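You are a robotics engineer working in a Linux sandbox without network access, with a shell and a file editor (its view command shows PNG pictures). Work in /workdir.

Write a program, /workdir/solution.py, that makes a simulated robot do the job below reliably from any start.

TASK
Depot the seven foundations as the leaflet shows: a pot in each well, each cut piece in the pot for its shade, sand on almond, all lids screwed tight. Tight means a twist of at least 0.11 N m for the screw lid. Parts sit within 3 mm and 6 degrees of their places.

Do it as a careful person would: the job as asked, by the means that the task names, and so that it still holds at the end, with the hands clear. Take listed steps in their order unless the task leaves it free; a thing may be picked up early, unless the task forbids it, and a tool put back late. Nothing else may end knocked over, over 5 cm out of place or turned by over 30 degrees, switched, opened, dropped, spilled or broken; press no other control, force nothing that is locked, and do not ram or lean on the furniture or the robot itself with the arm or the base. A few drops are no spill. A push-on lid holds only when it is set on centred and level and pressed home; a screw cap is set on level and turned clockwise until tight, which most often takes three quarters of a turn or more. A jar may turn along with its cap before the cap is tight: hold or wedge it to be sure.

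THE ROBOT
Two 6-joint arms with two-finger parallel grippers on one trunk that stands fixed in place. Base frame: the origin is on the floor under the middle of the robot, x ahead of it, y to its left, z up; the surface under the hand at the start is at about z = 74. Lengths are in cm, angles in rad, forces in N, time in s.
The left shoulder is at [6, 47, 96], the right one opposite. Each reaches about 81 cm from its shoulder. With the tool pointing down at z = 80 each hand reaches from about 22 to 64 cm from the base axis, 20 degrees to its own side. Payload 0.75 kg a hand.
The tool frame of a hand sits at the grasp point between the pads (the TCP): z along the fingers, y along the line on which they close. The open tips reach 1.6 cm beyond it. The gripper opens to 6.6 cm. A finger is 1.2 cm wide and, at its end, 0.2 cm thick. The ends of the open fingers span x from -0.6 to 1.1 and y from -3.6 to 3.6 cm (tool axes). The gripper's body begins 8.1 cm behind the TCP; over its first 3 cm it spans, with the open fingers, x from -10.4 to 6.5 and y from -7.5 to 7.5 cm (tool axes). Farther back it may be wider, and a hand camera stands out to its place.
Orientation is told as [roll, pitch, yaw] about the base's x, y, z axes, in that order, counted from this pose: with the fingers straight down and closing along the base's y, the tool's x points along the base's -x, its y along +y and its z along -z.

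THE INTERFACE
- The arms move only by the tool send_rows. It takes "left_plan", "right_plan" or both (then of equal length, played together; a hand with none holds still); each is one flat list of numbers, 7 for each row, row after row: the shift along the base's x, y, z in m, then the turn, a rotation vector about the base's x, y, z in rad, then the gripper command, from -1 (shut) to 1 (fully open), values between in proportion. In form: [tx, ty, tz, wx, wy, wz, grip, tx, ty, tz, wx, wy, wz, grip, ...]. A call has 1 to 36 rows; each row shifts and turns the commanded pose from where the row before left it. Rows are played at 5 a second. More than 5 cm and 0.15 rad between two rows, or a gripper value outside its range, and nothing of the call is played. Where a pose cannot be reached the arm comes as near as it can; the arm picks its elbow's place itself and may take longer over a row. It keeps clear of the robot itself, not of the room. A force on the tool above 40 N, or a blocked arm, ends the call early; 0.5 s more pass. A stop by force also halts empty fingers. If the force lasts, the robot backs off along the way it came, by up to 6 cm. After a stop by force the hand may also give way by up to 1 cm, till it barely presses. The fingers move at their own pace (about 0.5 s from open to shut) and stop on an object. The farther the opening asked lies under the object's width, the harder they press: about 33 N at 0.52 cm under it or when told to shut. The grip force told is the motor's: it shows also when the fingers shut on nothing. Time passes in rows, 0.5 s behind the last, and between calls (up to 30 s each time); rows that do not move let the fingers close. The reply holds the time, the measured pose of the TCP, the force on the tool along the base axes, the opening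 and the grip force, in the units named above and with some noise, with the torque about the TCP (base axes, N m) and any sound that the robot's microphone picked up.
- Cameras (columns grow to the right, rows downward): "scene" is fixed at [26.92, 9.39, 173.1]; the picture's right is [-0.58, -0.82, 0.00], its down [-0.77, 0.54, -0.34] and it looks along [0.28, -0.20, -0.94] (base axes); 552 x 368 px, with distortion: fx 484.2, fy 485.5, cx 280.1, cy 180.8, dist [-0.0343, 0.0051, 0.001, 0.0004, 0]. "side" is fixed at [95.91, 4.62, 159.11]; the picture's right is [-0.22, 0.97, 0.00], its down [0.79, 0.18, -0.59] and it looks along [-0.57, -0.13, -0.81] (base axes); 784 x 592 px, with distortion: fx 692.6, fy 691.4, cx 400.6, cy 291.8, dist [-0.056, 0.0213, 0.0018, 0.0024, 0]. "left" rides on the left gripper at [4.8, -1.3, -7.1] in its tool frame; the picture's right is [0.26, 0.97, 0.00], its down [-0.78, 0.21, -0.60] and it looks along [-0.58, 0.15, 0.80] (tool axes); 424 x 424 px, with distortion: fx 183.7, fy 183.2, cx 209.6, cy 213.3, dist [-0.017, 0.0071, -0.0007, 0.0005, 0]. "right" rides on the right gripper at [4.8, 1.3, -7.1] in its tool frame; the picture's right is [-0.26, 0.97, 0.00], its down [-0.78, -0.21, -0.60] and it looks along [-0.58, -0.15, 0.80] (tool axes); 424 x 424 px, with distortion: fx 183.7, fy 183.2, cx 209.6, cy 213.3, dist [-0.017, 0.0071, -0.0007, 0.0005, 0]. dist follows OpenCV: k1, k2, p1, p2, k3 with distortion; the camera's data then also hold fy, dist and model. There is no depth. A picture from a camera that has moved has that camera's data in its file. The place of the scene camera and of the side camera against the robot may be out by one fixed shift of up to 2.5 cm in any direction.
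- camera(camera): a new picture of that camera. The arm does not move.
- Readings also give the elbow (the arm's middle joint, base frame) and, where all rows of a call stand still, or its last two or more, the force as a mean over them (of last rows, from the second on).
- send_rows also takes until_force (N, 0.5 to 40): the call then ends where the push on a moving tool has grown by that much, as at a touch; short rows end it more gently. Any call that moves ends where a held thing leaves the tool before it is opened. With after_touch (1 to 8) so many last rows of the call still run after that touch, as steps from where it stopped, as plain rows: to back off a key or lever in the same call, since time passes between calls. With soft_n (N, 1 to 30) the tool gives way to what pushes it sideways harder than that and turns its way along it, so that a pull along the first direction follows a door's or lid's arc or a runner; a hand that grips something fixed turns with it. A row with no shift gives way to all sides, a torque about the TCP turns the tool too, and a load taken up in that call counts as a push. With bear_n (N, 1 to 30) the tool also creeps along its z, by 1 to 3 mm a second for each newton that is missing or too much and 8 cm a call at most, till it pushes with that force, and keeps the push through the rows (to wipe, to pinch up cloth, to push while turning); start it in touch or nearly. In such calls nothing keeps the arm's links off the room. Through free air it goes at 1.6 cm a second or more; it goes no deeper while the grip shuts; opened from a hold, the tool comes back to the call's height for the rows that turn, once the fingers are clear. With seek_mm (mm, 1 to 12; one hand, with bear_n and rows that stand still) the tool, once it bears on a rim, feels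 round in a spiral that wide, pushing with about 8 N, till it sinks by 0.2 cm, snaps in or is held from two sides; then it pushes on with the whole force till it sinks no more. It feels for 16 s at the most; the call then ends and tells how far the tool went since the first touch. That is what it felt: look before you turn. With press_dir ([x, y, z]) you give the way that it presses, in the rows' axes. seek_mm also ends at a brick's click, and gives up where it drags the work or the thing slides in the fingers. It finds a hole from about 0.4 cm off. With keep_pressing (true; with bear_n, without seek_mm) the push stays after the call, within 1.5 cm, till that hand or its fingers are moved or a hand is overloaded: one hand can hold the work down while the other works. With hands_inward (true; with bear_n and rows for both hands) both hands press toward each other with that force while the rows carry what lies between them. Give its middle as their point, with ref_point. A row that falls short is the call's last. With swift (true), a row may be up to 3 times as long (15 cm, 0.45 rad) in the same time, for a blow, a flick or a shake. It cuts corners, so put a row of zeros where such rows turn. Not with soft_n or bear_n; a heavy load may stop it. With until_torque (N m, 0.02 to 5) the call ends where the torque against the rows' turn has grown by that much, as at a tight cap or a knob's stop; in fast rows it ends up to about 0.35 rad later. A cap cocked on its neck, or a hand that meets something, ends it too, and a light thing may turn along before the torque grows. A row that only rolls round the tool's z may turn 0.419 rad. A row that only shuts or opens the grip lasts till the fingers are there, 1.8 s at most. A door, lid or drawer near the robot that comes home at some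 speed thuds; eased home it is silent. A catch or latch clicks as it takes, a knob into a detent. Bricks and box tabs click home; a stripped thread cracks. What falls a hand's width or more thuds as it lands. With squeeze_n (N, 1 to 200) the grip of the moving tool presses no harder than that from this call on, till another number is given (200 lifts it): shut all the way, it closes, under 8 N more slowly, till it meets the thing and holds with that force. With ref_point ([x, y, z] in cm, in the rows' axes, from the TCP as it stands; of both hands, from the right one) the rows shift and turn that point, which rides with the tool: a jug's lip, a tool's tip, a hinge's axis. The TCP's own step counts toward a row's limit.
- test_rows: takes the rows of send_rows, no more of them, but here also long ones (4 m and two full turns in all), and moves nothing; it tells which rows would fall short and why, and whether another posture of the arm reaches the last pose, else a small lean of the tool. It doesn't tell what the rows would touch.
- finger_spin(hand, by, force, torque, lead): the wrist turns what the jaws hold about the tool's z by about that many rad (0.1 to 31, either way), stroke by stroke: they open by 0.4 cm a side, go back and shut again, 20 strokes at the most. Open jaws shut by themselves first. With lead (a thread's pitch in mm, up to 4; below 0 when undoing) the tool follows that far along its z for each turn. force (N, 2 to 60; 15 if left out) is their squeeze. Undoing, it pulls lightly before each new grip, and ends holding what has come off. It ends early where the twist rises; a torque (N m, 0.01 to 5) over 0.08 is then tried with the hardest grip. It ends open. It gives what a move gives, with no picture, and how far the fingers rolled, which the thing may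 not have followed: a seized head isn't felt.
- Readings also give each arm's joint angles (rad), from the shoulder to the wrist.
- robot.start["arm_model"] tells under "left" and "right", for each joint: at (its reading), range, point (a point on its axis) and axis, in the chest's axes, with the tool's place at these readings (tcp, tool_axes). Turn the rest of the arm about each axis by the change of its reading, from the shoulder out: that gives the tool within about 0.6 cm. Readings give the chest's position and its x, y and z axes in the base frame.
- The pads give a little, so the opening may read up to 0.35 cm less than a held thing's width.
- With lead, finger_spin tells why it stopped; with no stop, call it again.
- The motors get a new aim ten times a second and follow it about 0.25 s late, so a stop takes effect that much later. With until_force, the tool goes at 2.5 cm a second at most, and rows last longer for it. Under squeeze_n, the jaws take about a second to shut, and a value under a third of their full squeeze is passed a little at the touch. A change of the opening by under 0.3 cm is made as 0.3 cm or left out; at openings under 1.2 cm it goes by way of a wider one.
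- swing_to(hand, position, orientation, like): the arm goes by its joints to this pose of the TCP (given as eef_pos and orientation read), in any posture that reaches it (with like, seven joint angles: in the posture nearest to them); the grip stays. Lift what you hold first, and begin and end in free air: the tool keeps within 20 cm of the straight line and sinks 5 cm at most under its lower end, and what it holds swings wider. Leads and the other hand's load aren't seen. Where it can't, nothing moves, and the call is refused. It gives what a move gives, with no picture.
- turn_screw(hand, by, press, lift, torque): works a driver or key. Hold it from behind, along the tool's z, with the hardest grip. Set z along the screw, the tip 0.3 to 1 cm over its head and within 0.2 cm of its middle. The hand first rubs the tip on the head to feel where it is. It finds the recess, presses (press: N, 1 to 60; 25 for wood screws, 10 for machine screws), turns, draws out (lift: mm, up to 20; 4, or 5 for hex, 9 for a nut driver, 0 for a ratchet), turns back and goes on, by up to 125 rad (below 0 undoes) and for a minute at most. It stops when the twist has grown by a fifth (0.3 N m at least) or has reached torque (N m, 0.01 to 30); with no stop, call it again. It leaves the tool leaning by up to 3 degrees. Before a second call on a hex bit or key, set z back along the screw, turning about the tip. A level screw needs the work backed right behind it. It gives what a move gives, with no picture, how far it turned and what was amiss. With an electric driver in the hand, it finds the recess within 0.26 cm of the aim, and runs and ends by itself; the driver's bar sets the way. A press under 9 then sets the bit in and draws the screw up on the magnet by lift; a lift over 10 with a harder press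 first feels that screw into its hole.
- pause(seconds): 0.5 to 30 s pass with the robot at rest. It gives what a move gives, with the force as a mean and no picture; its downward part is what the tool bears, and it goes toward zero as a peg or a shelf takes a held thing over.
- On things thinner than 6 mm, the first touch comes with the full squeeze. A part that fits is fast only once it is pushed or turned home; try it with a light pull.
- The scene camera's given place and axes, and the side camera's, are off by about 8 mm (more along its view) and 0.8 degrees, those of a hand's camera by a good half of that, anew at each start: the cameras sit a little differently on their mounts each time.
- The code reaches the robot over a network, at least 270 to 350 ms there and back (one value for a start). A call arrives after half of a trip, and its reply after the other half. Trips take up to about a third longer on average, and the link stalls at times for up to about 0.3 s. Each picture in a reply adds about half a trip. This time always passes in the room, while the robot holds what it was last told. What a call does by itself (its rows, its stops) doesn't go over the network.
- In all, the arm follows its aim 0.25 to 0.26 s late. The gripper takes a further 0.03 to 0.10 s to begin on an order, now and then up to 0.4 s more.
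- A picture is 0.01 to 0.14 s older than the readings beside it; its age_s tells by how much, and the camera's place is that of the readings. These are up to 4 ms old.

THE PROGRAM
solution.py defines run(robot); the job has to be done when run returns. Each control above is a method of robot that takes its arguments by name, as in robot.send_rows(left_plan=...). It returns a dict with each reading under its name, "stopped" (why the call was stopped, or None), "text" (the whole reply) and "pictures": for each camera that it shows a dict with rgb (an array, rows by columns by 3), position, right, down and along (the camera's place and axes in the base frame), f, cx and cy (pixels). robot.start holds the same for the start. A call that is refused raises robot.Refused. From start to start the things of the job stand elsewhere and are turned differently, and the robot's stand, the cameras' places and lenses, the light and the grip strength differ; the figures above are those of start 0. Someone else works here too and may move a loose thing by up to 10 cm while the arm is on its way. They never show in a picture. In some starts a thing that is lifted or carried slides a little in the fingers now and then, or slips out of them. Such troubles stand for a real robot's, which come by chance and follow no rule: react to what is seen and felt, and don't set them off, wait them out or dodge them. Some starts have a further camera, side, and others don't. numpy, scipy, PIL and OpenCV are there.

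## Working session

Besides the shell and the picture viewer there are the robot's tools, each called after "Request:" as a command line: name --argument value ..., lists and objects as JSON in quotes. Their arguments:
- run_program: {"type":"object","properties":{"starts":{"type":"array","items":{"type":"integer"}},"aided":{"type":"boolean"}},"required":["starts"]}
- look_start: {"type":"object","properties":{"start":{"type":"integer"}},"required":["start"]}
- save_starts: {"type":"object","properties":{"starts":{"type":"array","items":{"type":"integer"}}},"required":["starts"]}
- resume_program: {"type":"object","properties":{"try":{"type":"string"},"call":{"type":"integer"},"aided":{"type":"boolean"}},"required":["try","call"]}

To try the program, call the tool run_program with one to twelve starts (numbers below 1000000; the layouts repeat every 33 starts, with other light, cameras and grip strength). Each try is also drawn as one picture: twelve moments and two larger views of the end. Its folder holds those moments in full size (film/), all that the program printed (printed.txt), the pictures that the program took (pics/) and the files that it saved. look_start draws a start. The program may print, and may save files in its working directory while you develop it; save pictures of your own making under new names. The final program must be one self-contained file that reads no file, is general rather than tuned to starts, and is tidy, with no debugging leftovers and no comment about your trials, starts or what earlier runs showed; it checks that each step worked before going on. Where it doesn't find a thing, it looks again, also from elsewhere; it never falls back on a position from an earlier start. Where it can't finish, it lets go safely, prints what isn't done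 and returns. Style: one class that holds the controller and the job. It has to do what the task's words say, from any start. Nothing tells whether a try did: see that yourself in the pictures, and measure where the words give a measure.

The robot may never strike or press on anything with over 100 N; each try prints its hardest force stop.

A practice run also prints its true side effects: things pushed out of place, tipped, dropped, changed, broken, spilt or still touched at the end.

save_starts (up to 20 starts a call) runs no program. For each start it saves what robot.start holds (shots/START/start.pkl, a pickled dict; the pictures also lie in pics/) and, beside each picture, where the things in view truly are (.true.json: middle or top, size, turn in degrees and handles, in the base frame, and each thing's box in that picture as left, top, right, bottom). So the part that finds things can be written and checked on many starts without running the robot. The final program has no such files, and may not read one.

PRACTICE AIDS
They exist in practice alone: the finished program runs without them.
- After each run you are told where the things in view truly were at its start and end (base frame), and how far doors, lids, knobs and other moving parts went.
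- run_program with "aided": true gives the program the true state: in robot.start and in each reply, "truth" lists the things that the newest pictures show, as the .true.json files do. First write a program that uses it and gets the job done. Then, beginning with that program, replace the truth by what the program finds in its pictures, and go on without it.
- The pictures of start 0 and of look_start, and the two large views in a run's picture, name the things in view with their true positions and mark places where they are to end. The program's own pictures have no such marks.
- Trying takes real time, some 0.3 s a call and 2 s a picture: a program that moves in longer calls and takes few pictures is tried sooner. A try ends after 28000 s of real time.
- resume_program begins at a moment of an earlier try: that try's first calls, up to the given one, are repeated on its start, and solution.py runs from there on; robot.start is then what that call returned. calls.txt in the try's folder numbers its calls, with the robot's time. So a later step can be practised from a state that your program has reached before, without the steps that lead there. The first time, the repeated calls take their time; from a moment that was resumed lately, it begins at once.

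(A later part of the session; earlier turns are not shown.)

```bash
cd /workdir && ls && wc -l src/*.py
```

```text
all_truth.pkl
ba.pkl
ba2.pkl
cache.py
cam.py
dv.py
e10.py
e11.py
e12.py
e13.py
e14.py
e15.py
e16.py
e17.py
e18.py
e19.py
e2.py
e20.py
e21.py
e3.py
e4.py
e5.py
e6.py
e7.py
e8.py
e9.py
ed.py
edge.py
exbase.py
fix.py
kin.py
lay.pkl
lg.sh
lids.pkl
lidsights.pkl
mk.sh
mock.py
mont.py
mount.pkl
mounts.pkl
p1.py
p2.py
p3.py
pics
plot.py
pots.pkl
rows.pkl
runs
shots
solution.py
src
src_bak1
src_bak2
src_bak3
src_bak4
start0
summ.py
t1.py
t10.py
t11.py
t12.py
t13.py
t14.py
t15.py
t16.py
t17.py
t18.py
t19.py
t2.py
t20.py
t21.py
t22.py
t23.py
t24.py
t25.py
t26.py
t27.py
t28.py
t29.py
t3.py
t30.py
t31.py
t32.py
t33.py
t34.py
t35.py
t36.py
t37.py
t38.py
t39.py
t4.py
t40.py
t41.py
t42.py
t43.py
t44.py
t45.py
t46.py
t47.py
t48.py
t49.py
t5.py
t50.py
t51.py
t52.py
t53.py
t54.py
t55.py
t56.py
t57.py
t58.py
t59.py
t6.py
t60.py
t61.py
t62.py
t63.py
t64.py
t65.py
t66.py
t67.py
t68.py
t69.py
t7.py
t70.py
t71.py
t72.py
t73.py
t74.py
t75.py
t76.py
t77.py
t78.py
t8.py
t80.py
t81.py
t82.py
t83.py
t84.py
t85.py
t86.py
t87.py
t88.py
t89.py
t9.py
tl.py
tr.py
tt.py
up.py
v
  404 src/a_geo.py
  272 src/b_obj.py
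  351 src/c_ctl.py
  614 src/d_job.py
   54 src/z_rec.py
 1695 total
```

```bash
cd /workdir && cat src/a_geo.py
```

```text
"""Depot seven foundations: pots into the palette's wells, pieces into the pots, lids screwed on.

Lengths are in cm and angles in rad.  A pose is a 4 x 4 matrix; a twist is a shift followed by a
rotation vector.  The work frame is the palette's: its origin lies under the middle of the row of
wells, y runs along the row and z is the height above the floor.
"""
import itertools
from functools import partial
from types import SimpleNamespace as Record

import cv2
import numpy as np
from numpy.linalg import inv, norm
from scipy.spatial.transform import Rotation

X, Y, Z = np.eye(3)
DOWN = np.diag([-1.0, 1.0, -1.0])

# The work place.
TABLE_Z, MAT_Z, PALETTE_Z, RACK_Z, STICK_Z = 74.0, 74.8, 76.0, 76.93, 81.2
WORK_AREA = (-23.0, 30.0, -50.0, 50.0)
MAT = (-15.2, 12.88, -28.05, 28.05)
PALETTE = (-4.62, 2.64, -18.62, 18.62)
RACK = (7.56, 11.75, -17.19, 17.19)
SWATCH = (-3.27, -2.29, 1.785)
WELL_Y = 6.3 * (2.5 - np.arange(6))
WELL_HALF, WELL_DEPTH = 1.865, 0.8
STICK_X, STICK_Y, STICK_RADIUS, SOCKET_RADIUS = 9.65, 5.0 * (3 - np.arange(7)), 0.99, 1.34
SHADES = ("cocoa", "chestnut", "amber", "toffee", "honey", "almond", "sand")

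# The arms.  Joints: azimuth, shoulder, elbow, forearm roll, wrist pitch, spin.
UPPER_ARM, FOREARM, HAND = np.array([5.955, 0.0, 30.0]), 30.0, 19.97
REACH, FIRM_REACH, STEADY_REACH = 59.0, 56.5, 54.0  # of the wrist; near full stretch the arm is unsteady
PLATFORM, PLATFORM_Z = (-50.0, 18.0, -90.0, 90.0), 83.0  # the robot's own shelf, in its base frame
JOINT_LOW = np.array([-2.6, -1.6, 0.3, -2.9, 0.25, -2.82])
JOINT_HIGH = np.array([2.6, 1.17, 2.9, 2.9, 2.1, 2.82])
FRICTION_BAND = np.array([2.8, 13.0, 6.0, 2.5, 3.0, 3.0]) * 1e-3
SAG, SAG_DOUBT = np.array([0, 0.3, 0.4, 0.5, 0, 0]) * 1e-3, np.array([0.01, 0.15, 0.2, 1.0, 1.0, 0.01]) * 1e-3
AIM_DOUBT = np.array([0.4, 0.4, 0.6, 0.012, 0.012, 0.008])
AIM_JITTER = np.diag([0.04, 0.04, 0.04, 0.0015, 0.0015, 0.0015]) ** 2
ARM_ERROR = np.r_[[0.05] * 6, [2.5] * 3, 0.01, 0.01, 0.001, [0.1] * 3, [0.003] * 3]
LOCAL_ERROR = np.array([0.06, 0.06, 0.06, 0.005, 0.005, 0.003])
ROW_UNITS = np.array([100, 100, 100, 1, 1, 1])
OPEN = 6.6
TIP = np.array([0.31, 0.0, 1.66])
MOUNT = {"left": (4.8, -1.27, -7.05, -0.544, -0.418, 1.264), "right": (4.8, 1.27, -7.05, -0.448, -0.583, 1.759)}


# ---------------------------------------------------------------- poses and kinematics

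def turn(vector):
    return cv2.Rodrigues(np.asarray(vector, float))[0]


def pose(position=(0, 0, 0), rotation=np.eye(3)):
    result = np.eye(4)
    result[:3, :3], result[:3, 3] = rotation, position
    return result


def carry(frame, points):
    return np.asarray(points, float) @ frame[:3, :3].T + frame[:3, 3]


def nudge(frame, twist, pivot=None):
    """The pose turned about the pivot (its own origin by default) and shifted."""
    pivot = frame[:3, 3] if pivot is None else pivot
    rotation = turn(twist[3:])
    return pose(pivot + rotation @ (frame[:3, 3] - pivot) + twist[:3], rotation @ frame[:3, :3])


def shifted(frame, shift):
    return pose(frame[:3, 3] + shift, frame[:3, :3])


def twist_between(start, end):
    return np.r_[end[:3, 3] - start[:3, 3], Rotation.from_matrix(end[:3, :3] @ start[:3, :3].T).as_rotvec()]


def pointing(yaw, lean):
    """Tool axes with the fingers down, then leaning forward, then turned about the vertical."""
    return turn(yaw * Z) @ turn(-lean * Y) @ DOWN


def spread(shift, angle):
    """Covariance of a twist from its standard deviations."""
    return np.diag(np.r_[np.broadcast_to(shift, 3), np.broadcast_to(angle, 3)] ** 2.0)


def above_block(points, area, top):
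    """Distance of points from a block that stands on the table."""
    gaps = np.c_[np.maximum(area[0] - points[:, 0], points[:, 0] - area[1]),
                 np.maximum(area[2] - points[:, 1], points[:, 1] - area[3]), points[:, 2] - top]
    return norm(np.maximum(gaps, 0), axis=1) + np.minimum(gaps.max(1), 0)


def above_post(points, centre, radius, top):
    gaps = np.c_[norm(points[:, :2] - centre[:2], axis=1) - radius, points[:, 2] - top]
    return norm(np.maximum(gaps, 0), axis=1) + np.minimum(gaps.max(1), 0)


def forward(q):
    """Pose of the tool in the shoulder's frame."""
    axes = turn(q[0] * Z) @ turn(q[1] * Y)
    elbow = axes @ UPPER_ARM
    axes = axes @ turn(q[2] * Y)
    wrist = elbow + FOREARM * axes[:, 2]
    axes = axes @ turn(q[3] * Z) @ turn(q[4] * Y) @ turn(q[5] * Z)
    return pose(wrist + HAND * axes[:, 2], axes)


def wrist_of(tool):
    return tool[:3, 3] - HAND * tool[:3, 2]


def arm_angles(wrist):
    """The first three joints, elbow up, for a place of the wrist."""
    upper, crank = norm(UPPER_ARM), np.arctan2(UPPER_ARM[0], UPPER_ARM[2])
    span = np.clip(norm(wrist), 1.0, upper + FOREARM - 1e-6)
    lift = np.arccos((upper ** 2 + span ** 2 - FOREARM ** 2) / (2 * upper * span))
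    bend = np.arccos((span ** 2 - upper ** 2 - FOREARM ** 2) / (2 * upper * FOREARM))
    slope = np.arctan2(norm(wrist[:2]), wrist[2])
    return np.array([np.arctan2(wrist[1], wrist[0]), slope - lift - crank, bend + crank])


def backward(tool):
    """Joints for a pose of the tool in the shoulder's frame."""
    q = arm_angles(wrist_of(tool))
    rest = (turn(q[0] * Z) @ turn((q[1] + q[2]) * Y)).T @ tool[:3, :3]
    return np.r_[q, np.arctan2(rest[1, 2], rest[0, 2]), np.arccos(np.clip(rest[2, 2], -1, 1)),
                 np.arctan2(rest[2, 1], -rest[2, 0])]


def jacobian(function, q):
    base = function(q)
    return np.array([twist_between(base, function(q + step)) for step in 1e-5 * np.eye(len(q))]).T / 1e-5


# ---------------------------------------------------------------- pictures

def make_view(picture):
    axes = np.array([picture["right"], picture["down"], picture["along"]], float).T
    u, _, vt = np.linalg.svd(axes)
    rgb = np.asarray(picture["rgb"], np.float32)
    return Record(pose=pose(picture["position"], u @ vt), rgb=rgb, grey=rgb.mean(2),
                  focal=np.array([picture["f"], picture.get("fy", picture["f"])]),
                  centre=np.array([picture["cx"], picture["cy"]]), lens=np.array(picture.get("dist", np.zeros(5))),
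                  hidden=np.zeros(rgb.shape[:2], np.uint8))


def altered(record, **changes):
    return Record(**{**vars(record), **changes})


def project(view, points):
    local = (points - view.pose[:3, 3]) @ view.pose[:3, :3]
    depth = np.maximum(local[..., 2], 1e-3)
    x, y = local[..., 0] / depth, local[..., 1] / depth
    k1, k2, p1, p2 = view.lens[:4]
    r2 = np.minimum(x * x + y * y, 4.0)
    scale = 1 + r2 * (k1 + r2 * k2)
    pixels = np.stack([x * scale + 2 * p1 * x * y + p2 * (r2 + 2 * x * x),
                       y * scale + 2 * p2 * x * y + p1 * (r2 + 2 * y * y)], -1)
    return np.clip(pixels * view.focal + view.centre, -4000, 4000)


def sample(image, pixels, method=cv2.INTER_CUBIC):
    flat = pixels.reshape(-1, 2).astype(np.float32)
    padded = np.concatenate([flat, np.zeros((1024 - len(flat) % 1024, 2), np.float32)]).reshape(-1, 1024, 2)
    values = cv2.remap(image, padded, None, method, borderMode=cv2.BORDER_REPLICATE)
    return values.reshape((-1,) + image.shape[2:])[:len(flat)].reshape(pixels.shape[:-1] + image.shape[2:])


def in_sight(view, pixels, margin=3):
    size = np.array(view.hidden.shape[::-1])
    inside = ((pixels > margin) & (pixels < size - 1 - margin)).all(-1)
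    return inside & (sample(view.hidden, pixels, cv2.INTER_NEAREST) == 0)


def hide(view, hulls, margin=3):
    """A copy of the view in which the given convex bodies are masked."""
    mask = np.zeros_like(view.hidden)
    for points in hulls:
        if ((points - view.pose[:3, 3]) @ view.pose[:3, 2]).max() > 1:
            cv2.fillConvexPoly(mask, cv2.convexHull(project(view, points).round().astype(np.int32)), 1)
    return altered(view, hidden=view.hidden | cv2.dilate(mask, np.ones((2 * margin + 1,) * 2, np.uint8)))


def white_balance(views):
    """Gains that turn the palette's white into a neutral 200."""
    spots = np.array([(x, y, PALETTE_Z) for x in (-1, 0, 1) for y in (WELL_Y[1:] + WELL_Y[:-1]) / 2])
    colours = [sample(view.rgb, project(view, spots))[in_sight(view, project(view, spots))] for view in views]
    return np.float32(200 / np.median(np.concatenate(colours), 0))


def plane_grid(area, height, step):
    x, y = np.meshgrid(np.arange(area[0], area[1], step), np.arange(area[2], area[3], step), indexing="ij")
    return np.stack([x, y, np.full_like(x, height)], -1)


# ---------------------------------------------------------------- edge models
# An edge model has one row for each sample: its point, the edge's direction and the brighter side.

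def line_edge(start, end, bright, count, trim=0.05):
    start, end = np.array(start, float), np.array(end, float)
    points = start + np.linspace(trim, 1 - trim, count)[:, None] * (end - start)
    return np.c_[points, np.tile(np.r_[(end - start) / norm(end - start), bright], (count, 1))]


def rectangle_edges(area, height, inward, step, trim):
    x0, x1, y0, y1 = area
    corners = np.array([[x0, y0, height], [x1, y0, height], [x1, y1, height], [x0, y1, height]])
    edges = []
    for start, end in zip(corners, np.roll(corners, -1, 0)):
        length = norm(end - start)
        edges.append(line_edge(start, end, inward * np.cross(Z, end - start) / length,
                               max(2, int(length / step)), min(trim / length, 0.35)))
    return np.concatenate(edges)


def circle(radius, count):
    """An outline: points and outward normals."""
    angles = (np.arange(count) + 0.5) * 2 * np.pi / count
    normals = np.c_[np.cos(angles), np.sin(angles), np.zeros(count)]
    return radius * normals, normals


def rounded_rectangle(area, radius, step):
    """An outline: points and outward normals."""
    x0, x1, y0, y1 = np.add(area, (radius, -radius, radius, -radius))
    corners = np.array([[x1, y0, 0], [x1, y1, 0], [x0, y1, 0], [x0, y0, 0]])
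    cores, angles = [], []
    for k, (start, end) in enumerate(zip(corners, np.roll(corners, -1, 0))):
        count = int(norm(end - start) / step) + 2
        cores += [*np.linspace(start, end, count), end, end, end]
        angles += [90 * k] * count + [90 * k + 20, 90 * k + 45, 90 * k + 70]
    normals = np.c_[np.cos(np.radians(angles)), np.sin(np.radians(angles)), np.zeros(len(angles))]
    return np.array(cores) + radius * normals, normals


def silhouette(outline, low, high, eye, bright=-1):
    """Edges of a prism where its surface turns away from the eye; bright is -1 if the prism is the brighter."""
    points, normals = outline
    facing = ((eye - points) * normals).sum(1) > 0
    edges = [np.c_[points + height * Z, np.cross(Z, normals), bright * (normals + cap * Z)]
             [facing != (cap * (eye[2] - height) > 0)] for height, cap in ((low, -1), (high, 1))]
    for index in np.flatnonzero(facing != np.roll(facing, 1)):
        point, normal = (points[index] + points[index - 1]) / 2, normals[index] + normals[index - 1]
        edges.append(line_edge(point + low * Z, point + high * Z, bright * normal, 3, 0.25))
    return np.concatenate(edges)


def flanks(centre, radius, low, high, eye):
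    """The two outlines of a dark upright cylinder."""
    away = (centre - eye) * (1, 1, 0)
    away, sine = away / (norm(away) + 1e-9), radius / max(norm(away), 1.01 * radius)
    normals = [side * np.cross(Z, away) * np.sqrt(1 - sine ** 2) - away * sine for side in (1, -1)]
    return np.concatenate([line_edge(centre + radius * n + low * Z, centre + radius * n + high * Z, n, 6) for n in normals])


def resolved(edges, room, eye):
    """The edges that the eye can tell from a neighbouring edge which lies off them by room."""
    sight = edges[:, :3] - eye
    across = np.cross(sight, edges[:, 3:6])
    return edges[np.abs((across * room).sum(1)) > 0.02 * norm(across, axis=1) * norm(sight, axis=1)]


MAT_OUTLINE = rounded_rectangle(MAT, 1.5, 1.0)
RACK_OUTLINE = rounded_rectangle(RACK, 0.02, 0.7)
SOCKET_EDGES = np.concatenate([np.c_[points + (STICK_X, y, RACK_Z), np.cross(Z, normals), normals]
                               for y in STICK_Y for points, normals in [circle(SOCKET_RADIUS, 18)]])
BORDER_EDGES = rectangle_edges(PALETTE, PALETTE_Z, 1, 0.6, 1.9)
SWATCH_EDGES = np.concatenate([rectangle_edges((*SWATCH[:2], y - SWATCH[2], y + SWATCH[2]), PALETTE_Z, -1, 0.45, 0.3)
                               for y in WELL_Y])
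WELL_EDGES = np.concatenate([rectangle_edges((-WELL_HALF, WELL_HALF, y - WELL_HALF, y + WELL_HALF), PALETTE_Z, -1, 0.5, 0.45)
                             for y in WELL_Y])
PALETTE_EDGES = np.concatenate([BORDER_EDGES, SWATCH_EDGES, WELL_EDGES])


def rough_fixture_edges(eye):
    return np.concatenate([PALETTE_EDGES, silhouette(MAT_OUTLINE, TABLE_Z + 0.25, MAT_Z, eye, 1)])


def facing(edges, eye):
    """How squarely the bright side of each level edge is turned toward the eye."""
    sight = (eye - edges[:, :3]) * (1, 1, 0)
    return (sight * edges[:, 6:]).sum(1) / (norm(sight, axis=1) + 1e-9)


def clear_of_rack(edges, eye):
    """The edges that the rack does not hide."""
    slopes = (eye - edges[:, :3]) / (eye[2] - edges[:, 2:3])
    gaps = [above_block(edges[:, :3] + slopes * (height - edges[:, 2:3]), RACK, 99) for height in (RACK_Z - 1, RACK_Z)]
    return edges[np.min(gaps, 0) > 0.5]


def fixture_edges(eye):
    side_shows = facing(BORDER_EDGES, eye)[:, None] < 0
    rack = silhouette(RACK_OUTLINE, MAT_Z + 0.13, RACK_Z, eye)
    return np.concatenate([
        clear_of_rack(silhouette(MAT_OUTLINE, TABLE_Z + 0.25, MAT_Z, eye, 1), eye),
        resolved(BORDER_EDGES, np.where(side_shows, (PALETTE_Z - MAT_Z) * Z, 0.9 * BORDER_EDGES[:, 6:]), eye),
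        resolved(SWATCH_EDGES, SWATCH_EDGES[:, 6:] * (0.55, 1.5, 0), eye),
        resolved(WELL_EDGES, WELL_EDGES[:, 6:] * np.where(WELL_EDGES[:, :1] < 0, (0.4, 0.9, 0), (0.75, 0.9, 0)), eye),
        rack[rack[:, 0] < RACK[1] - 1.5], SOCKET_EDGES[facing(SOCKET_EDGES, eye) > 0.1],
        *(flanks(np.array([STICK_X, y, 0]), STICK_RADIUS, RACK_Z + 1.0, STICK_Z - 0.7, eye) for y in STICK_Y)])


def finger_edges(width):
    """Outlines of both fingers in the tool's frame."""
    edges = []
    for side in (1, -1):
        near, far, far_root, outer, outer_root = np.array(
            [[0.793, 0, 1.68], [-0.166, 0, 1.656], [-2.406, 0.615, -4.5], [0.793, 0.21, 1.68], [1.543, 1.771, -2]]
        ) * (1, side, 1) + side * width / 2 * Y
        edges += [line_edge(far, far_root, -side * Y, 24, 0.03), line_edge(outer, outer_root, Z, 24, 0.03),
                  line_edge(near, far, -side * Y, 8, 0.25)]
    return np.concatenate(edges)


def finger_hulls(width):
    hull = np.array([[0.8, 0, 1.68], [0.8, 0.21, 1.68], [-0.17, 0, 1.66], [-2.4, 0.6, -4.5], [-3, 0.8, -6.3],
                     [1.54, 1.77, -2], [2.2, 3.6, -2.6], [2.2, 7, -2.6], [1.8, 0.5, -4.5], [-1, 1, -7.5], [0, 7, -6]])
    return [(hull + width / 2 * Y) * (1, side, 1) for side in (1, -1)]


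# ---------------------------------------------------------------- fitting models to pictures

def edge_pixels(view, frame, edges):
    """Visible samples of an edge model: points, pixels and normals toward the brighter side."""
    points = carry(frame, edges[:, :3])
    pixels = project(view, points)
    along = project(view, carry(frame, edges[:, :3] + 0.01 * edges[:, 3:6])) - pixels
    bright = project(view, carry(frame, edges[:, :3] + 0.01 * edges[:, 6:9])) - pixels
    normals = np.c_[-along[:, 1], along[:, 0]] / (norm(along, axis=1, keepdims=True) + 1e-12)
    normals *= np.where((normals * bright).sum(1) < 0, -1, 1)[:, None]
    seen = in_sight(view, pixels) & ((points - view.pose[:3, 3]) @ view.pose[:3, 2] > 1)
    return points[seen], pixels[seen], normals[seen], seen


def find_steps(image, pixels, normals, reach, least):
    """Offsets along the normals to the nearest strong rise in brightness or change of colour, and whether there is one."""
    offsets = np.arange(-reach - 1.5, reach + 1.51, 0.5)
    across = np.c_[-normals[:, 1], normals[:, 0]]
    profile = sum(sample(image, (pixels + k * across)[:, None] + offsets[:, None] * normals[:, None])
                  for k in (-1, 0, 1)) / 3
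    slope, offsets = (profile[:, 4:] - profile[:, :-4]) / 2, offsets[2:-2]
    slope = norm(slope, axis=2) / np.sqrt(3) if slope.ndim == 3 else slope
    best = np.argmax((slope * np.exp(-0.5 * (offsets / (1.5 * reach)) ** 2))[:, 1:-1], 1) + 1
    before, peak, after = (slope[np.arange(len(best)), best + k] for k in (-1, 0, 1))
    found = (peak >= before) & (peak >= after) & (peak > least)
    return np.where(found, offsets[best] + 0.25 * (before - after) / np.minimum(before - 2 * peak + after, -1e-6), 0), found


def pixel_gradients(view, points, pixels, normals, pivot):
    """How far each sample moves along its normal for a twist of the body about the pivot."""
    by_shift = np.stack([((project(view, points + 1e-3 * axis) - pixels) * normals).sum(1) for axis in np.eye(3)], 1) / 1e-3
    return np.c_[by_shift, np.cross(points - pivot, by_shift)]


def fit_edges(views, shape, frame, covariance, reaches, pivot=None, least=3.0, noise=0.5, twist=np.zeros(6)):
    """Refine the pose of a body whose edge model is shape(eye), from a guess of the given covariance."""
    pivot = frame[:3, 3] if pivot is None else pivot
    prior = inv(covariance)
    for reach in reaches:
        current, parts = nudge(frame, twist, pivot), []
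        for view in views:
            edges = shape(carry(inv(current), view.pose[:3, 3]))
            points, pixels, normals, _ = edge_pixels(view, current, edges)
            parts.append((pixel_gradients(view, points, pixels, normals, pivot + twist[:3]),
                          *find_steps(view.grey, pixels, normals, reach, least)))
        gradients, offsets, found = (np.concatenate(column) for column in zip(*parts))
        step = np.zeros(6)
        for _ in range(4):
            weights = found / (1 + ((offsets - gradients @ step) / (0.3 * reach)) ** 2) ** 2 / noise ** 2
            information = gradients.T @ (gradients * weights[:, None])
            step = np.linalg.solve(information + prior, gradients.T @ (weights * offsets) - prior @ twist)
        twist = twist + step
    matched = int((found & (np.abs(offsets - gradients @ step) < 1)).sum())
    return Record(pose=nudge(frame, twist, pivot), twist=twist, information=information, matched=matched,
                  share=matched / max(len(found), 1), evidence=(information + prior) @ twist)


def search_fixture(view, centre, span, yaws, tilts):
    """Find the fixture in a picture whose camera pose is only roughly known.  Returns the best fit."""
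    step, eye = 0.3, view.pose[:3, 3]
    half = np.array([6.0, 20.0])
    template = np.zeros((*np.ceil(2 * half / step).astype(int), 2), np.float32)
    np.add.at(template, tuple(((PALETTE_EDGES[:, :2] + half) / step).round().astype(int).T), PALETTE_EDGES[:, 6:8])
    grid = plane_grid((-half[0] - span, half[0] + span, -half[1] - span, half[1] + span), PALETTE_Z, step)
    guesses = []
    for yaw, roll, pitch in itertools.product(yaws, tilts, tilts):
        frame = nudge(pose((*centre[:2], 0), turn(yaw * Z)), np.array([0, 0, 0, roll, pitch, 0]), eye)
        pixels = project(view, carry(frame, grid))
        flat = cv2.GaussianBlur(np.log(sample(view.grey, pixels, cv2.INTER_LINEAR) + 20), (0, 0), 1.0)
        slopes = np.dstack(np.gradient(flat))
        slopes *= (in_sight(view, pixels) / (norm(slopes, axis=2) + 0.02))[..., None]
        scores = cv2.matchTemplate(slopes.astype(np.float32), template, cv2.TM_CCORR)
        cell = np.unravel_index(scores.argmax(), scores.shape)
        guesses.append((scores.max(), frame @ pose((*(np.array(cell) * step - span), 0))))
    guesses.sort(key=lambda guess: -guess[0])
    fits = [fit_edges([view], rough_fixture_edges, frame, spread(2.0, 0.08), (8, 6, 4, 3, 2, 2, 1.5),
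                      carry(frame, PALETTE_Z * Z)) for _, frame in guesses[:4]]
    return max(fits, key=lambda fit: fit.matched)
```

```bash
cd /workdir && cat src/b_obj.py
```

```text
# ---------------------------------------------------------------- the loose things
# Each thing's frame lies in the middle of its underside, with z along its axis.

POT_HALF, POT_SHOULDER, POT_HEIGHT, POT_FLOOR = 1.8, 1.7, 2.44, 0.52
LID_RADIUS, LID_HEIGHT, LID_PITCH = 1.85, 1.1, 0.32
LID_START, LID_END = 0.38, 0.68  # how far the lid reaches over the neck when set on and when tight
TIGHT = 0.11  # N m
FREE_TURN = 5.3  # about so far a lid turns before it begins to bind
PIECE_RADIUS, PIECE_Z = 0.9, 81.1
CENTRED = 0.12  # a piece that lies farther than this from the middle of its pot is slid there
POT_BODY = rounded_rectangle((-1.815, 1.815, -1.815, 1.815), 0.42, 0.3)
LID_RIM, LID_TOP, LID_WINDOW = circle(1.855, 64), circle(1.835, 64), circle(1.413, 44)
PIECE_RIM = circle(0.89, 40)


def neck_edges(eye):
    """The far top and the near foot of the neck, and the near top and the far foot of its bore."""
    rings = ((1.53, 2.46, -1, -1), (1.535, 1.89, -1, 1), (1.28, 2.48, 1, 1), (1.315, 1.77, 1, -1))
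    edges = [(ring_edges(circle(radius, 44), height, bright), bright * near) for radius, height, bright, near in rings]
    return np.concatenate([ring[side * facing(ring, eye) > 0] for ring, side in edges])


def pot_edges(eye):
    return np.concatenate([silhouette(POT_BODY, 0.09, POT_SHOULDER, eye), neck_edges(eye)])


def ring_edges(outline, height, bright):
    points, normals = outline
    return np.c_[points + height * Z, np.cross(Z, normals), bright * normals]


def lid_edges(eye):
    """The near foot and the far top of the dark skirt, and the clear window in the top."""
    foot, top, window = ring_edges(LID_RIM, 0.09, 1), ring_edges(LID_TOP, 1.0, 1), ring_edges(LID_WINDOW, LID_HEIGHT, -1)
    return np.concatenate([foot[facing(foot, eye) > 0.15], top[facing(top, eye) < 0.1], window])


def piece_edges(height, eye):
    return silhouette(PIECE_RIM, 0.05, height - 0.03, eye)


def face_edges(height, eye):
    """The part of a piece's top edge behind which its side does not show."""
    edges = ring_edges(PIECE_RIM, height - 0.03, 1)
    return edges[facing(edges, eye) < 0.1]


def blueness(rgb):
    return rgb @ np.float32([-1.3, 0, 2.0])


def lightness(rgb):
    return rgb @ np.float32([0.2, 0.3, 0.5])


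def tones(rgb):
    """All three colours, with the dark ones drawn apart."""
    return 60 * np.log(np.maximum(rgb, 0) + 25)


def warmth(rgb):
    return 150 * (rgb[..., 0] - rgb[..., 2]) / (rgb.mean(-1) + 25)


# A kind of thing: how it looks (rings are radius, softness and weight of its round edges from above)
# and how it is gripped (turns are the hand's possible yaws about it).
ANY_TURN = np.radians(np.arange(-180, 180, 10))
UPRIGHT = np.radians(np.arange(0, 55, 3))
OVERHEAD = -np.radians([28, 31, 34, 37, 40, 25, 22])  # leaning back, the hand has its camera right above its fingertips
POT = Record(name="pot", count=6, outline=POT_BODY[0], height=POT_HEIGHT, width=2 * POT_HALF,
             edges=pot_edges, contrast=blueness, least=1.0, noise=0.5, clear=0.68, yaws=np.radians(np.arange(0, 90, 7.5)),
             cue=blueness, rings=((1.6, 0.15, -0.5), (2.0, 0.25, -0.3), (1.15, 0.15, 0.4)),
             turns=np.radians([0, 90, 180, 270]), grip_height=1.27, squeeze=12)
LID = Record(name="lid", count=6, outline=LID_RIM[0], height=LID_HEIGHT, width=2 * LID_RADIUS,
             edges=lid_edges, contrast=tones, least=1.5, noise=0.5, clear=0.8, yaws=[0.0],
             cue=lightness, rings=((1.82, 0.15, 1.0),),
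             turns=ANY_TURN, grip_height=0.55, squeeze=25)
PIECES = [Record(name=shade + " piece", count=1, outline=PIECE_RIM[0], height=height, width=2 * PIECE_RADIUS,
                 edges=partial(piece_edges, height), contrast=tones, least=1.5, noise=0.7, clear=0.75, yaws=[0.0],
                 cue=warmth, rings=((0.9, 0.15, -1.0),),
                 turns=ANY_TURN, grip_height=height - 0.35, squeeze=3)
          for shade, height in zip(SHADES, 1.04 - 0.025 * np.arange(7))]


def hull_of(kind, frame):
    return carry(frame, np.r_[kind.outline, kind.outline + kind.height * Z])


def middle_of(kind, frame):
    return carry(frame, kind.height / 2 * Z)


def tilt_of(frame):
    return np.arccos(np.clip(frame[2, 2], -1, 1))


def yaw_of(frame):
    return np.arctan2(frame[1, 0] - frame[0, 1], frame[0, 0] + frame[1, 1])


def tinted(view, kind):
    return altered(view, grey=kind.contrast(view.rgb).astype(np.float32))


def beyond_mat(position):
    """Signed distance from the mat's edge and the direction away from the mat."""
    low, high = np.array([MAT[0], MAT[2]]) + 1.5, np.array([MAT[1], MAT[3]]) - 1.5
    away = position[:2] - np.clip(position[:2], low, high)
    return norm(away) - 1.5, np.r_[away / (norm(away) + 1e-9), 0]


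def resting(kind, position, yaw, support):
    """Pose of a thing that stands on the "mat", on the "table" or aslant on the mat's "edge"."""
    axes = turn(yaw * Z)
    if support != "edge":
        return pose((*position[:2], MAT_Z if support == "mat" else TABLE_Z), axes)
    distance, outward = beyond_mat(position)
    extent = (kind.outline @ axes.T @ outward).max()
    slope = np.arctan2(MAT_Z - TABLE_Z, max(distance, -0.5) + 0.96 * extent + 1e-9)
    return pose((*position[:2], TABLE_Z + extent * np.sin(slope)), turn(slope * np.cross(Z, outward)) @ axes)


def supports(position, doubt):
    distance = beyond_mat(position)[0]
    return [name for name, low, high in (("mat", -99, 0.1), ("table", 1.7, 999), ("edge", -0.5, 2.4))
            if low - doubt < distance < high + doubt]


def slope_field(view, kind):
    """Gradients as complex numbers, with all clear edges counting alike.

    A change of colour has no bright side, so its angle is doubled.  Returns the field and that factor.
    """
    down, right = np.gradient(cv2.GaussianBlur(view.grey, (0, 0), 1.0), axis=(0, 1))
    slopes = right + 1j * down
    if slopes.ndim == 3:
        field, power = (slopes ** 2).mean(2) / ((np.abs(slopes) ** 2).mean(2) + kind.least ** 2), 2
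    else:
        field, power = slopes / (np.abs(slopes) + kind.least), 1
    return np.dstack([field.real, field.imag]).astype(np.float32) * (view.hidden == 0)[..., None], power


def agreement(views, kind, frames, shifts=np.zeros((1, 3))):
    """How well the thing's edges agree with the views, from -1 to 1, for each pose moved by each shift."""
    scores, counts = np.zeros((len(frames), len(shifts))), np.full((len(frames), 1), 5.0)
    for view in views:
        field, power = slope_field(view, kind)
        for score, count, frame in zip(scores, counts, frames):
            _, pixels, normals, _ = edge_pixels(view, frame, kind.edges(carry(inv(frame), view.pose[:3, 3]))[::2])
            moves = project(view, middle_of(kind, frame) + shifts) - project(view, middle_of(kind, frame))
            slopes, normals = sample(field, pixels + moves[:, None], cv2.INTER_LINEAR), (normals @ (1, 1j)) ** power
            score += slopes[..., 0] @ normals.real + slopes[..., 1] @ normals.imag
            count += len(pixels)
    return scores / counts


def scan(views, kind, frames, shifts):
    """Of the given poses, each moved by each of the shifts, the one that agrees best with the views."""
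    scores = agreement(views, kind, frames, shifts)
    which, where = np.unravel_index(scores.argmax(), scores.shape)
    return shifted(frames[which], shifts[where])


def square_of_shifts(span, first=X, second=Y, step=0.12):
    steps = np.arange(-span, span + step / 2, step)
    return (steps[:, None, None] * first + steps[:, None] * second).reshape(-1, 3)


def refine(view, kind, guess, covariance, span, pivot=None):
    """Fit a thing in one view, searching across the line of sight by up to span.  The fit has a score."""
    view, pivot = tinted(view, kind), middle_of(kind, guess) if pivot is None else pivot
    start = scan([view], kind, [guess], square_of_shifts(span, *view.pose[:3, :2].T, 0.06))
    fit = fit_edges([view], kind.edges, guess, covariance, (2.5, 2, 1.5, 1.5), pivot, kind.least, kind.noise,
                    np.r_[(start - guess)[:3, 3], 0, 0, 0])
    return altered(fit, score=fit.share + agreement([view], kind, [fit.pose])[0, 0])


def measure(views, kind, position, span):
    """Fit a thing that stands within span of the position.  Returns the best fit."""
    views, fits = [tinted(view, kind) for view in views], []
    for support in supports(position, span):
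        frame = scan(views, kind, [resting(kind, position, yaw, support) for yaw in kind.yaws], square_of_shifts(span))
        for reaches in ((3, 2), (2, 1.5)):
            middle = middle_of(kind, frame)
            guess = resting(kind, frame[:3, 3], yaw_of(frame), support)
            guess = shifted(guess, (middle - middle_of(kind, guess)) * (1, 1, 0))
            lean = 0.03 if support == "edge" else 0.004
            fit = fit_edges(views, kind.edges, guess, spread((0.3, 0.3, 0.06), (lean, lean, 0.1)), reaches,
                            middle_of(kind, guess), kind.least, kind.noise)
            frame = fit.pose
        if support in supports(frame[:3, 3], 0.15):
            fits.append(altered(fit, score=fit.share + agreement(views, kind, [frame])[0, 0] - 0.03 * (support == "edge")))
    return max(fits, key=lambda fit: fit.score, default=Record(pose=pose(position), score=0.0))


def view_weight(view, points):
    """How much a view counts at these points: the nearer and steeper it is, the more."""
    sight = points - view.pose[:3, 3]
    seen = in_sight(view, project(view, points)) & (sight @ view.pose[:3, 2] > 1)
    return seen * sight[..., 2] ** 4 / norm(sight, axis=-1) ** 6


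def ring_votes(views, kind, grid, step):
    """For each point of a level grid, how clearly the thing's round edges lie about it."""
    slopes, weights = 0, 1e-15
    for view in views:
        tone = sample(kind.cue(view.rgb).astype(np.float32), project(view, grid), cv2.INTER_LINEAR)
        slope, weight = np.dstack(np.gradient(cv2.GaussianBlur(tone, (0, 0), 1.0))), view_weight(view, grid)
        slopes = slopes + slope * (weight / (norm(slope, axis=2) + 0.7 * kind.least))[..., None]
        weights = weights + weight
    offsets = np.dstack(np.mgrid[-18:19, -18:19]) * step
    distance = norm(offsets, axis=2) + 1e-9
    profile = sum(gain * np.exp(-0.5 * ((distance - radius) / soft) ** 2) / (radius * soft) for radius, soft, gain in kind.rings)
    kernels = offsets * (profile / distance)[..., None] * step ** 2 / (2 * np.pi) ** 1.5
    return sum(cv2.filter2D(slopes[..., axis] / weights, -1, kernels[..., axis]) for axis in (0, 1))


def detect(views, kind, step=0.15):
    """Fits of all that looks like this kind of thing on the table and the mat, the clearest first."""
    grids = [plane_grid(WORK_AREA, support + 0.9 * kind.height, step) for support in (TABLE_Z, MAT_Z)]
    votes = np.max([ring_votes(views, kind, grid, step) for grid in grids], 0)
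    spots = plane_grid(WORK_AREA, TABLE_Z, step).reshape(-1, 3)
    gaps = np.min([above_block(spots, PALETTE, 99), above_block(spots, RACK, 99), from_leaflet(spots) + 3], 0)
    votes *= gaps.reshape(votes.shape) > 0.4 * kind.width
    peaks = (votes == cv2.dilate(votes, np.ones((27, 27)))) & (votes > 0.2)
    fits = []
    for vote, spot in sorted(zip(votes[peaks], grids[0][peaks]), key=lambda peak: -peak[0])[:14]:
        nearest = sorted(views, key=lambda view: -view_weight(view, spot[None])[0])[:3]
        fits.append(altered(measure(nearest, kind, spot, 0.7), vote=vote))
    return sorted((fit for fit in fits if fit.score + fit.vote > kind.clear + 0.35), key=lambda fit: -fit.score - fit.vote)


# ---------------------------------------------------------------- room for the hand

def grip_pose(kind, yaw, lean):
    """Pose of the tool in the frame of the thing that it grips."""
    return pose(kind.grip_height * Z, pointing(yaw, lean)) @ pose((-0.25 - 0.35 * np.sin(lean), 0, -TIP[2]))


def hand_points(width):
    """Points on the surface of the fingers, the camera and the gripper's body, in the tool's frame."""
    depth, across, outward = (part.ravel() for part in np.meshgrid(
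        [0, 0.4, 0.8, 1.3, 2, 3, 4, 5.5, 7, 8.5, 9.7], np.linspace(0, 1, 4), [0, 1]))
    finger = np.c_[-0.17 - 0.364 * depth + across * (0.96 + 0.57 * depth),
                   width / 2 + 0.1 * depth + outward * (0.21 + 0.33 * depth), TIP[2] - depth]
    body = np.array(list(itertools.product(np.linspace(-10.4, 6.5, 7), np.linspace(-7.5, 7.5, 7), (-8.1, -13))))
    camera = np.array([[6.5, y, -6.8] for y in (-3, 0, 3)])
    return np.r_[finger, finger * (1, -1, 1), camera, body[(body[:, 0] > -6) | (np.abs(body[:, 1]) < 5.1)]]


OPEN_HAND = hand_points(OPEN)


def from_thing(points, kind, frame):
    local = carry(inv(frame), points)
    if kind is POT:
        return above_block(local, (-POT_HALF, POT_HALF, -POT_HALF, POT_HALF), kind.height)
    return above_post(local, np.zeros(2), kind.width / 2, kind.height)


def from_leaflet(points):
    """Distance from the room that the leaflet may take up behind the rack."""
    return np.maximum((17.5 + 0.25 * (points[:, 2] - TABLE_Z) - points[:, 0]), np.abs(points[:, 1] + 1) - 24)


LANDMARK_SLACK = spread((0.01, 0.01, 0.5), 0.05)  # a piece seen from above tells little of height and tilt


class Lost(Exception):
    """A move was stopped, or the thing given as the argument is not where it was thought to be."""
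```

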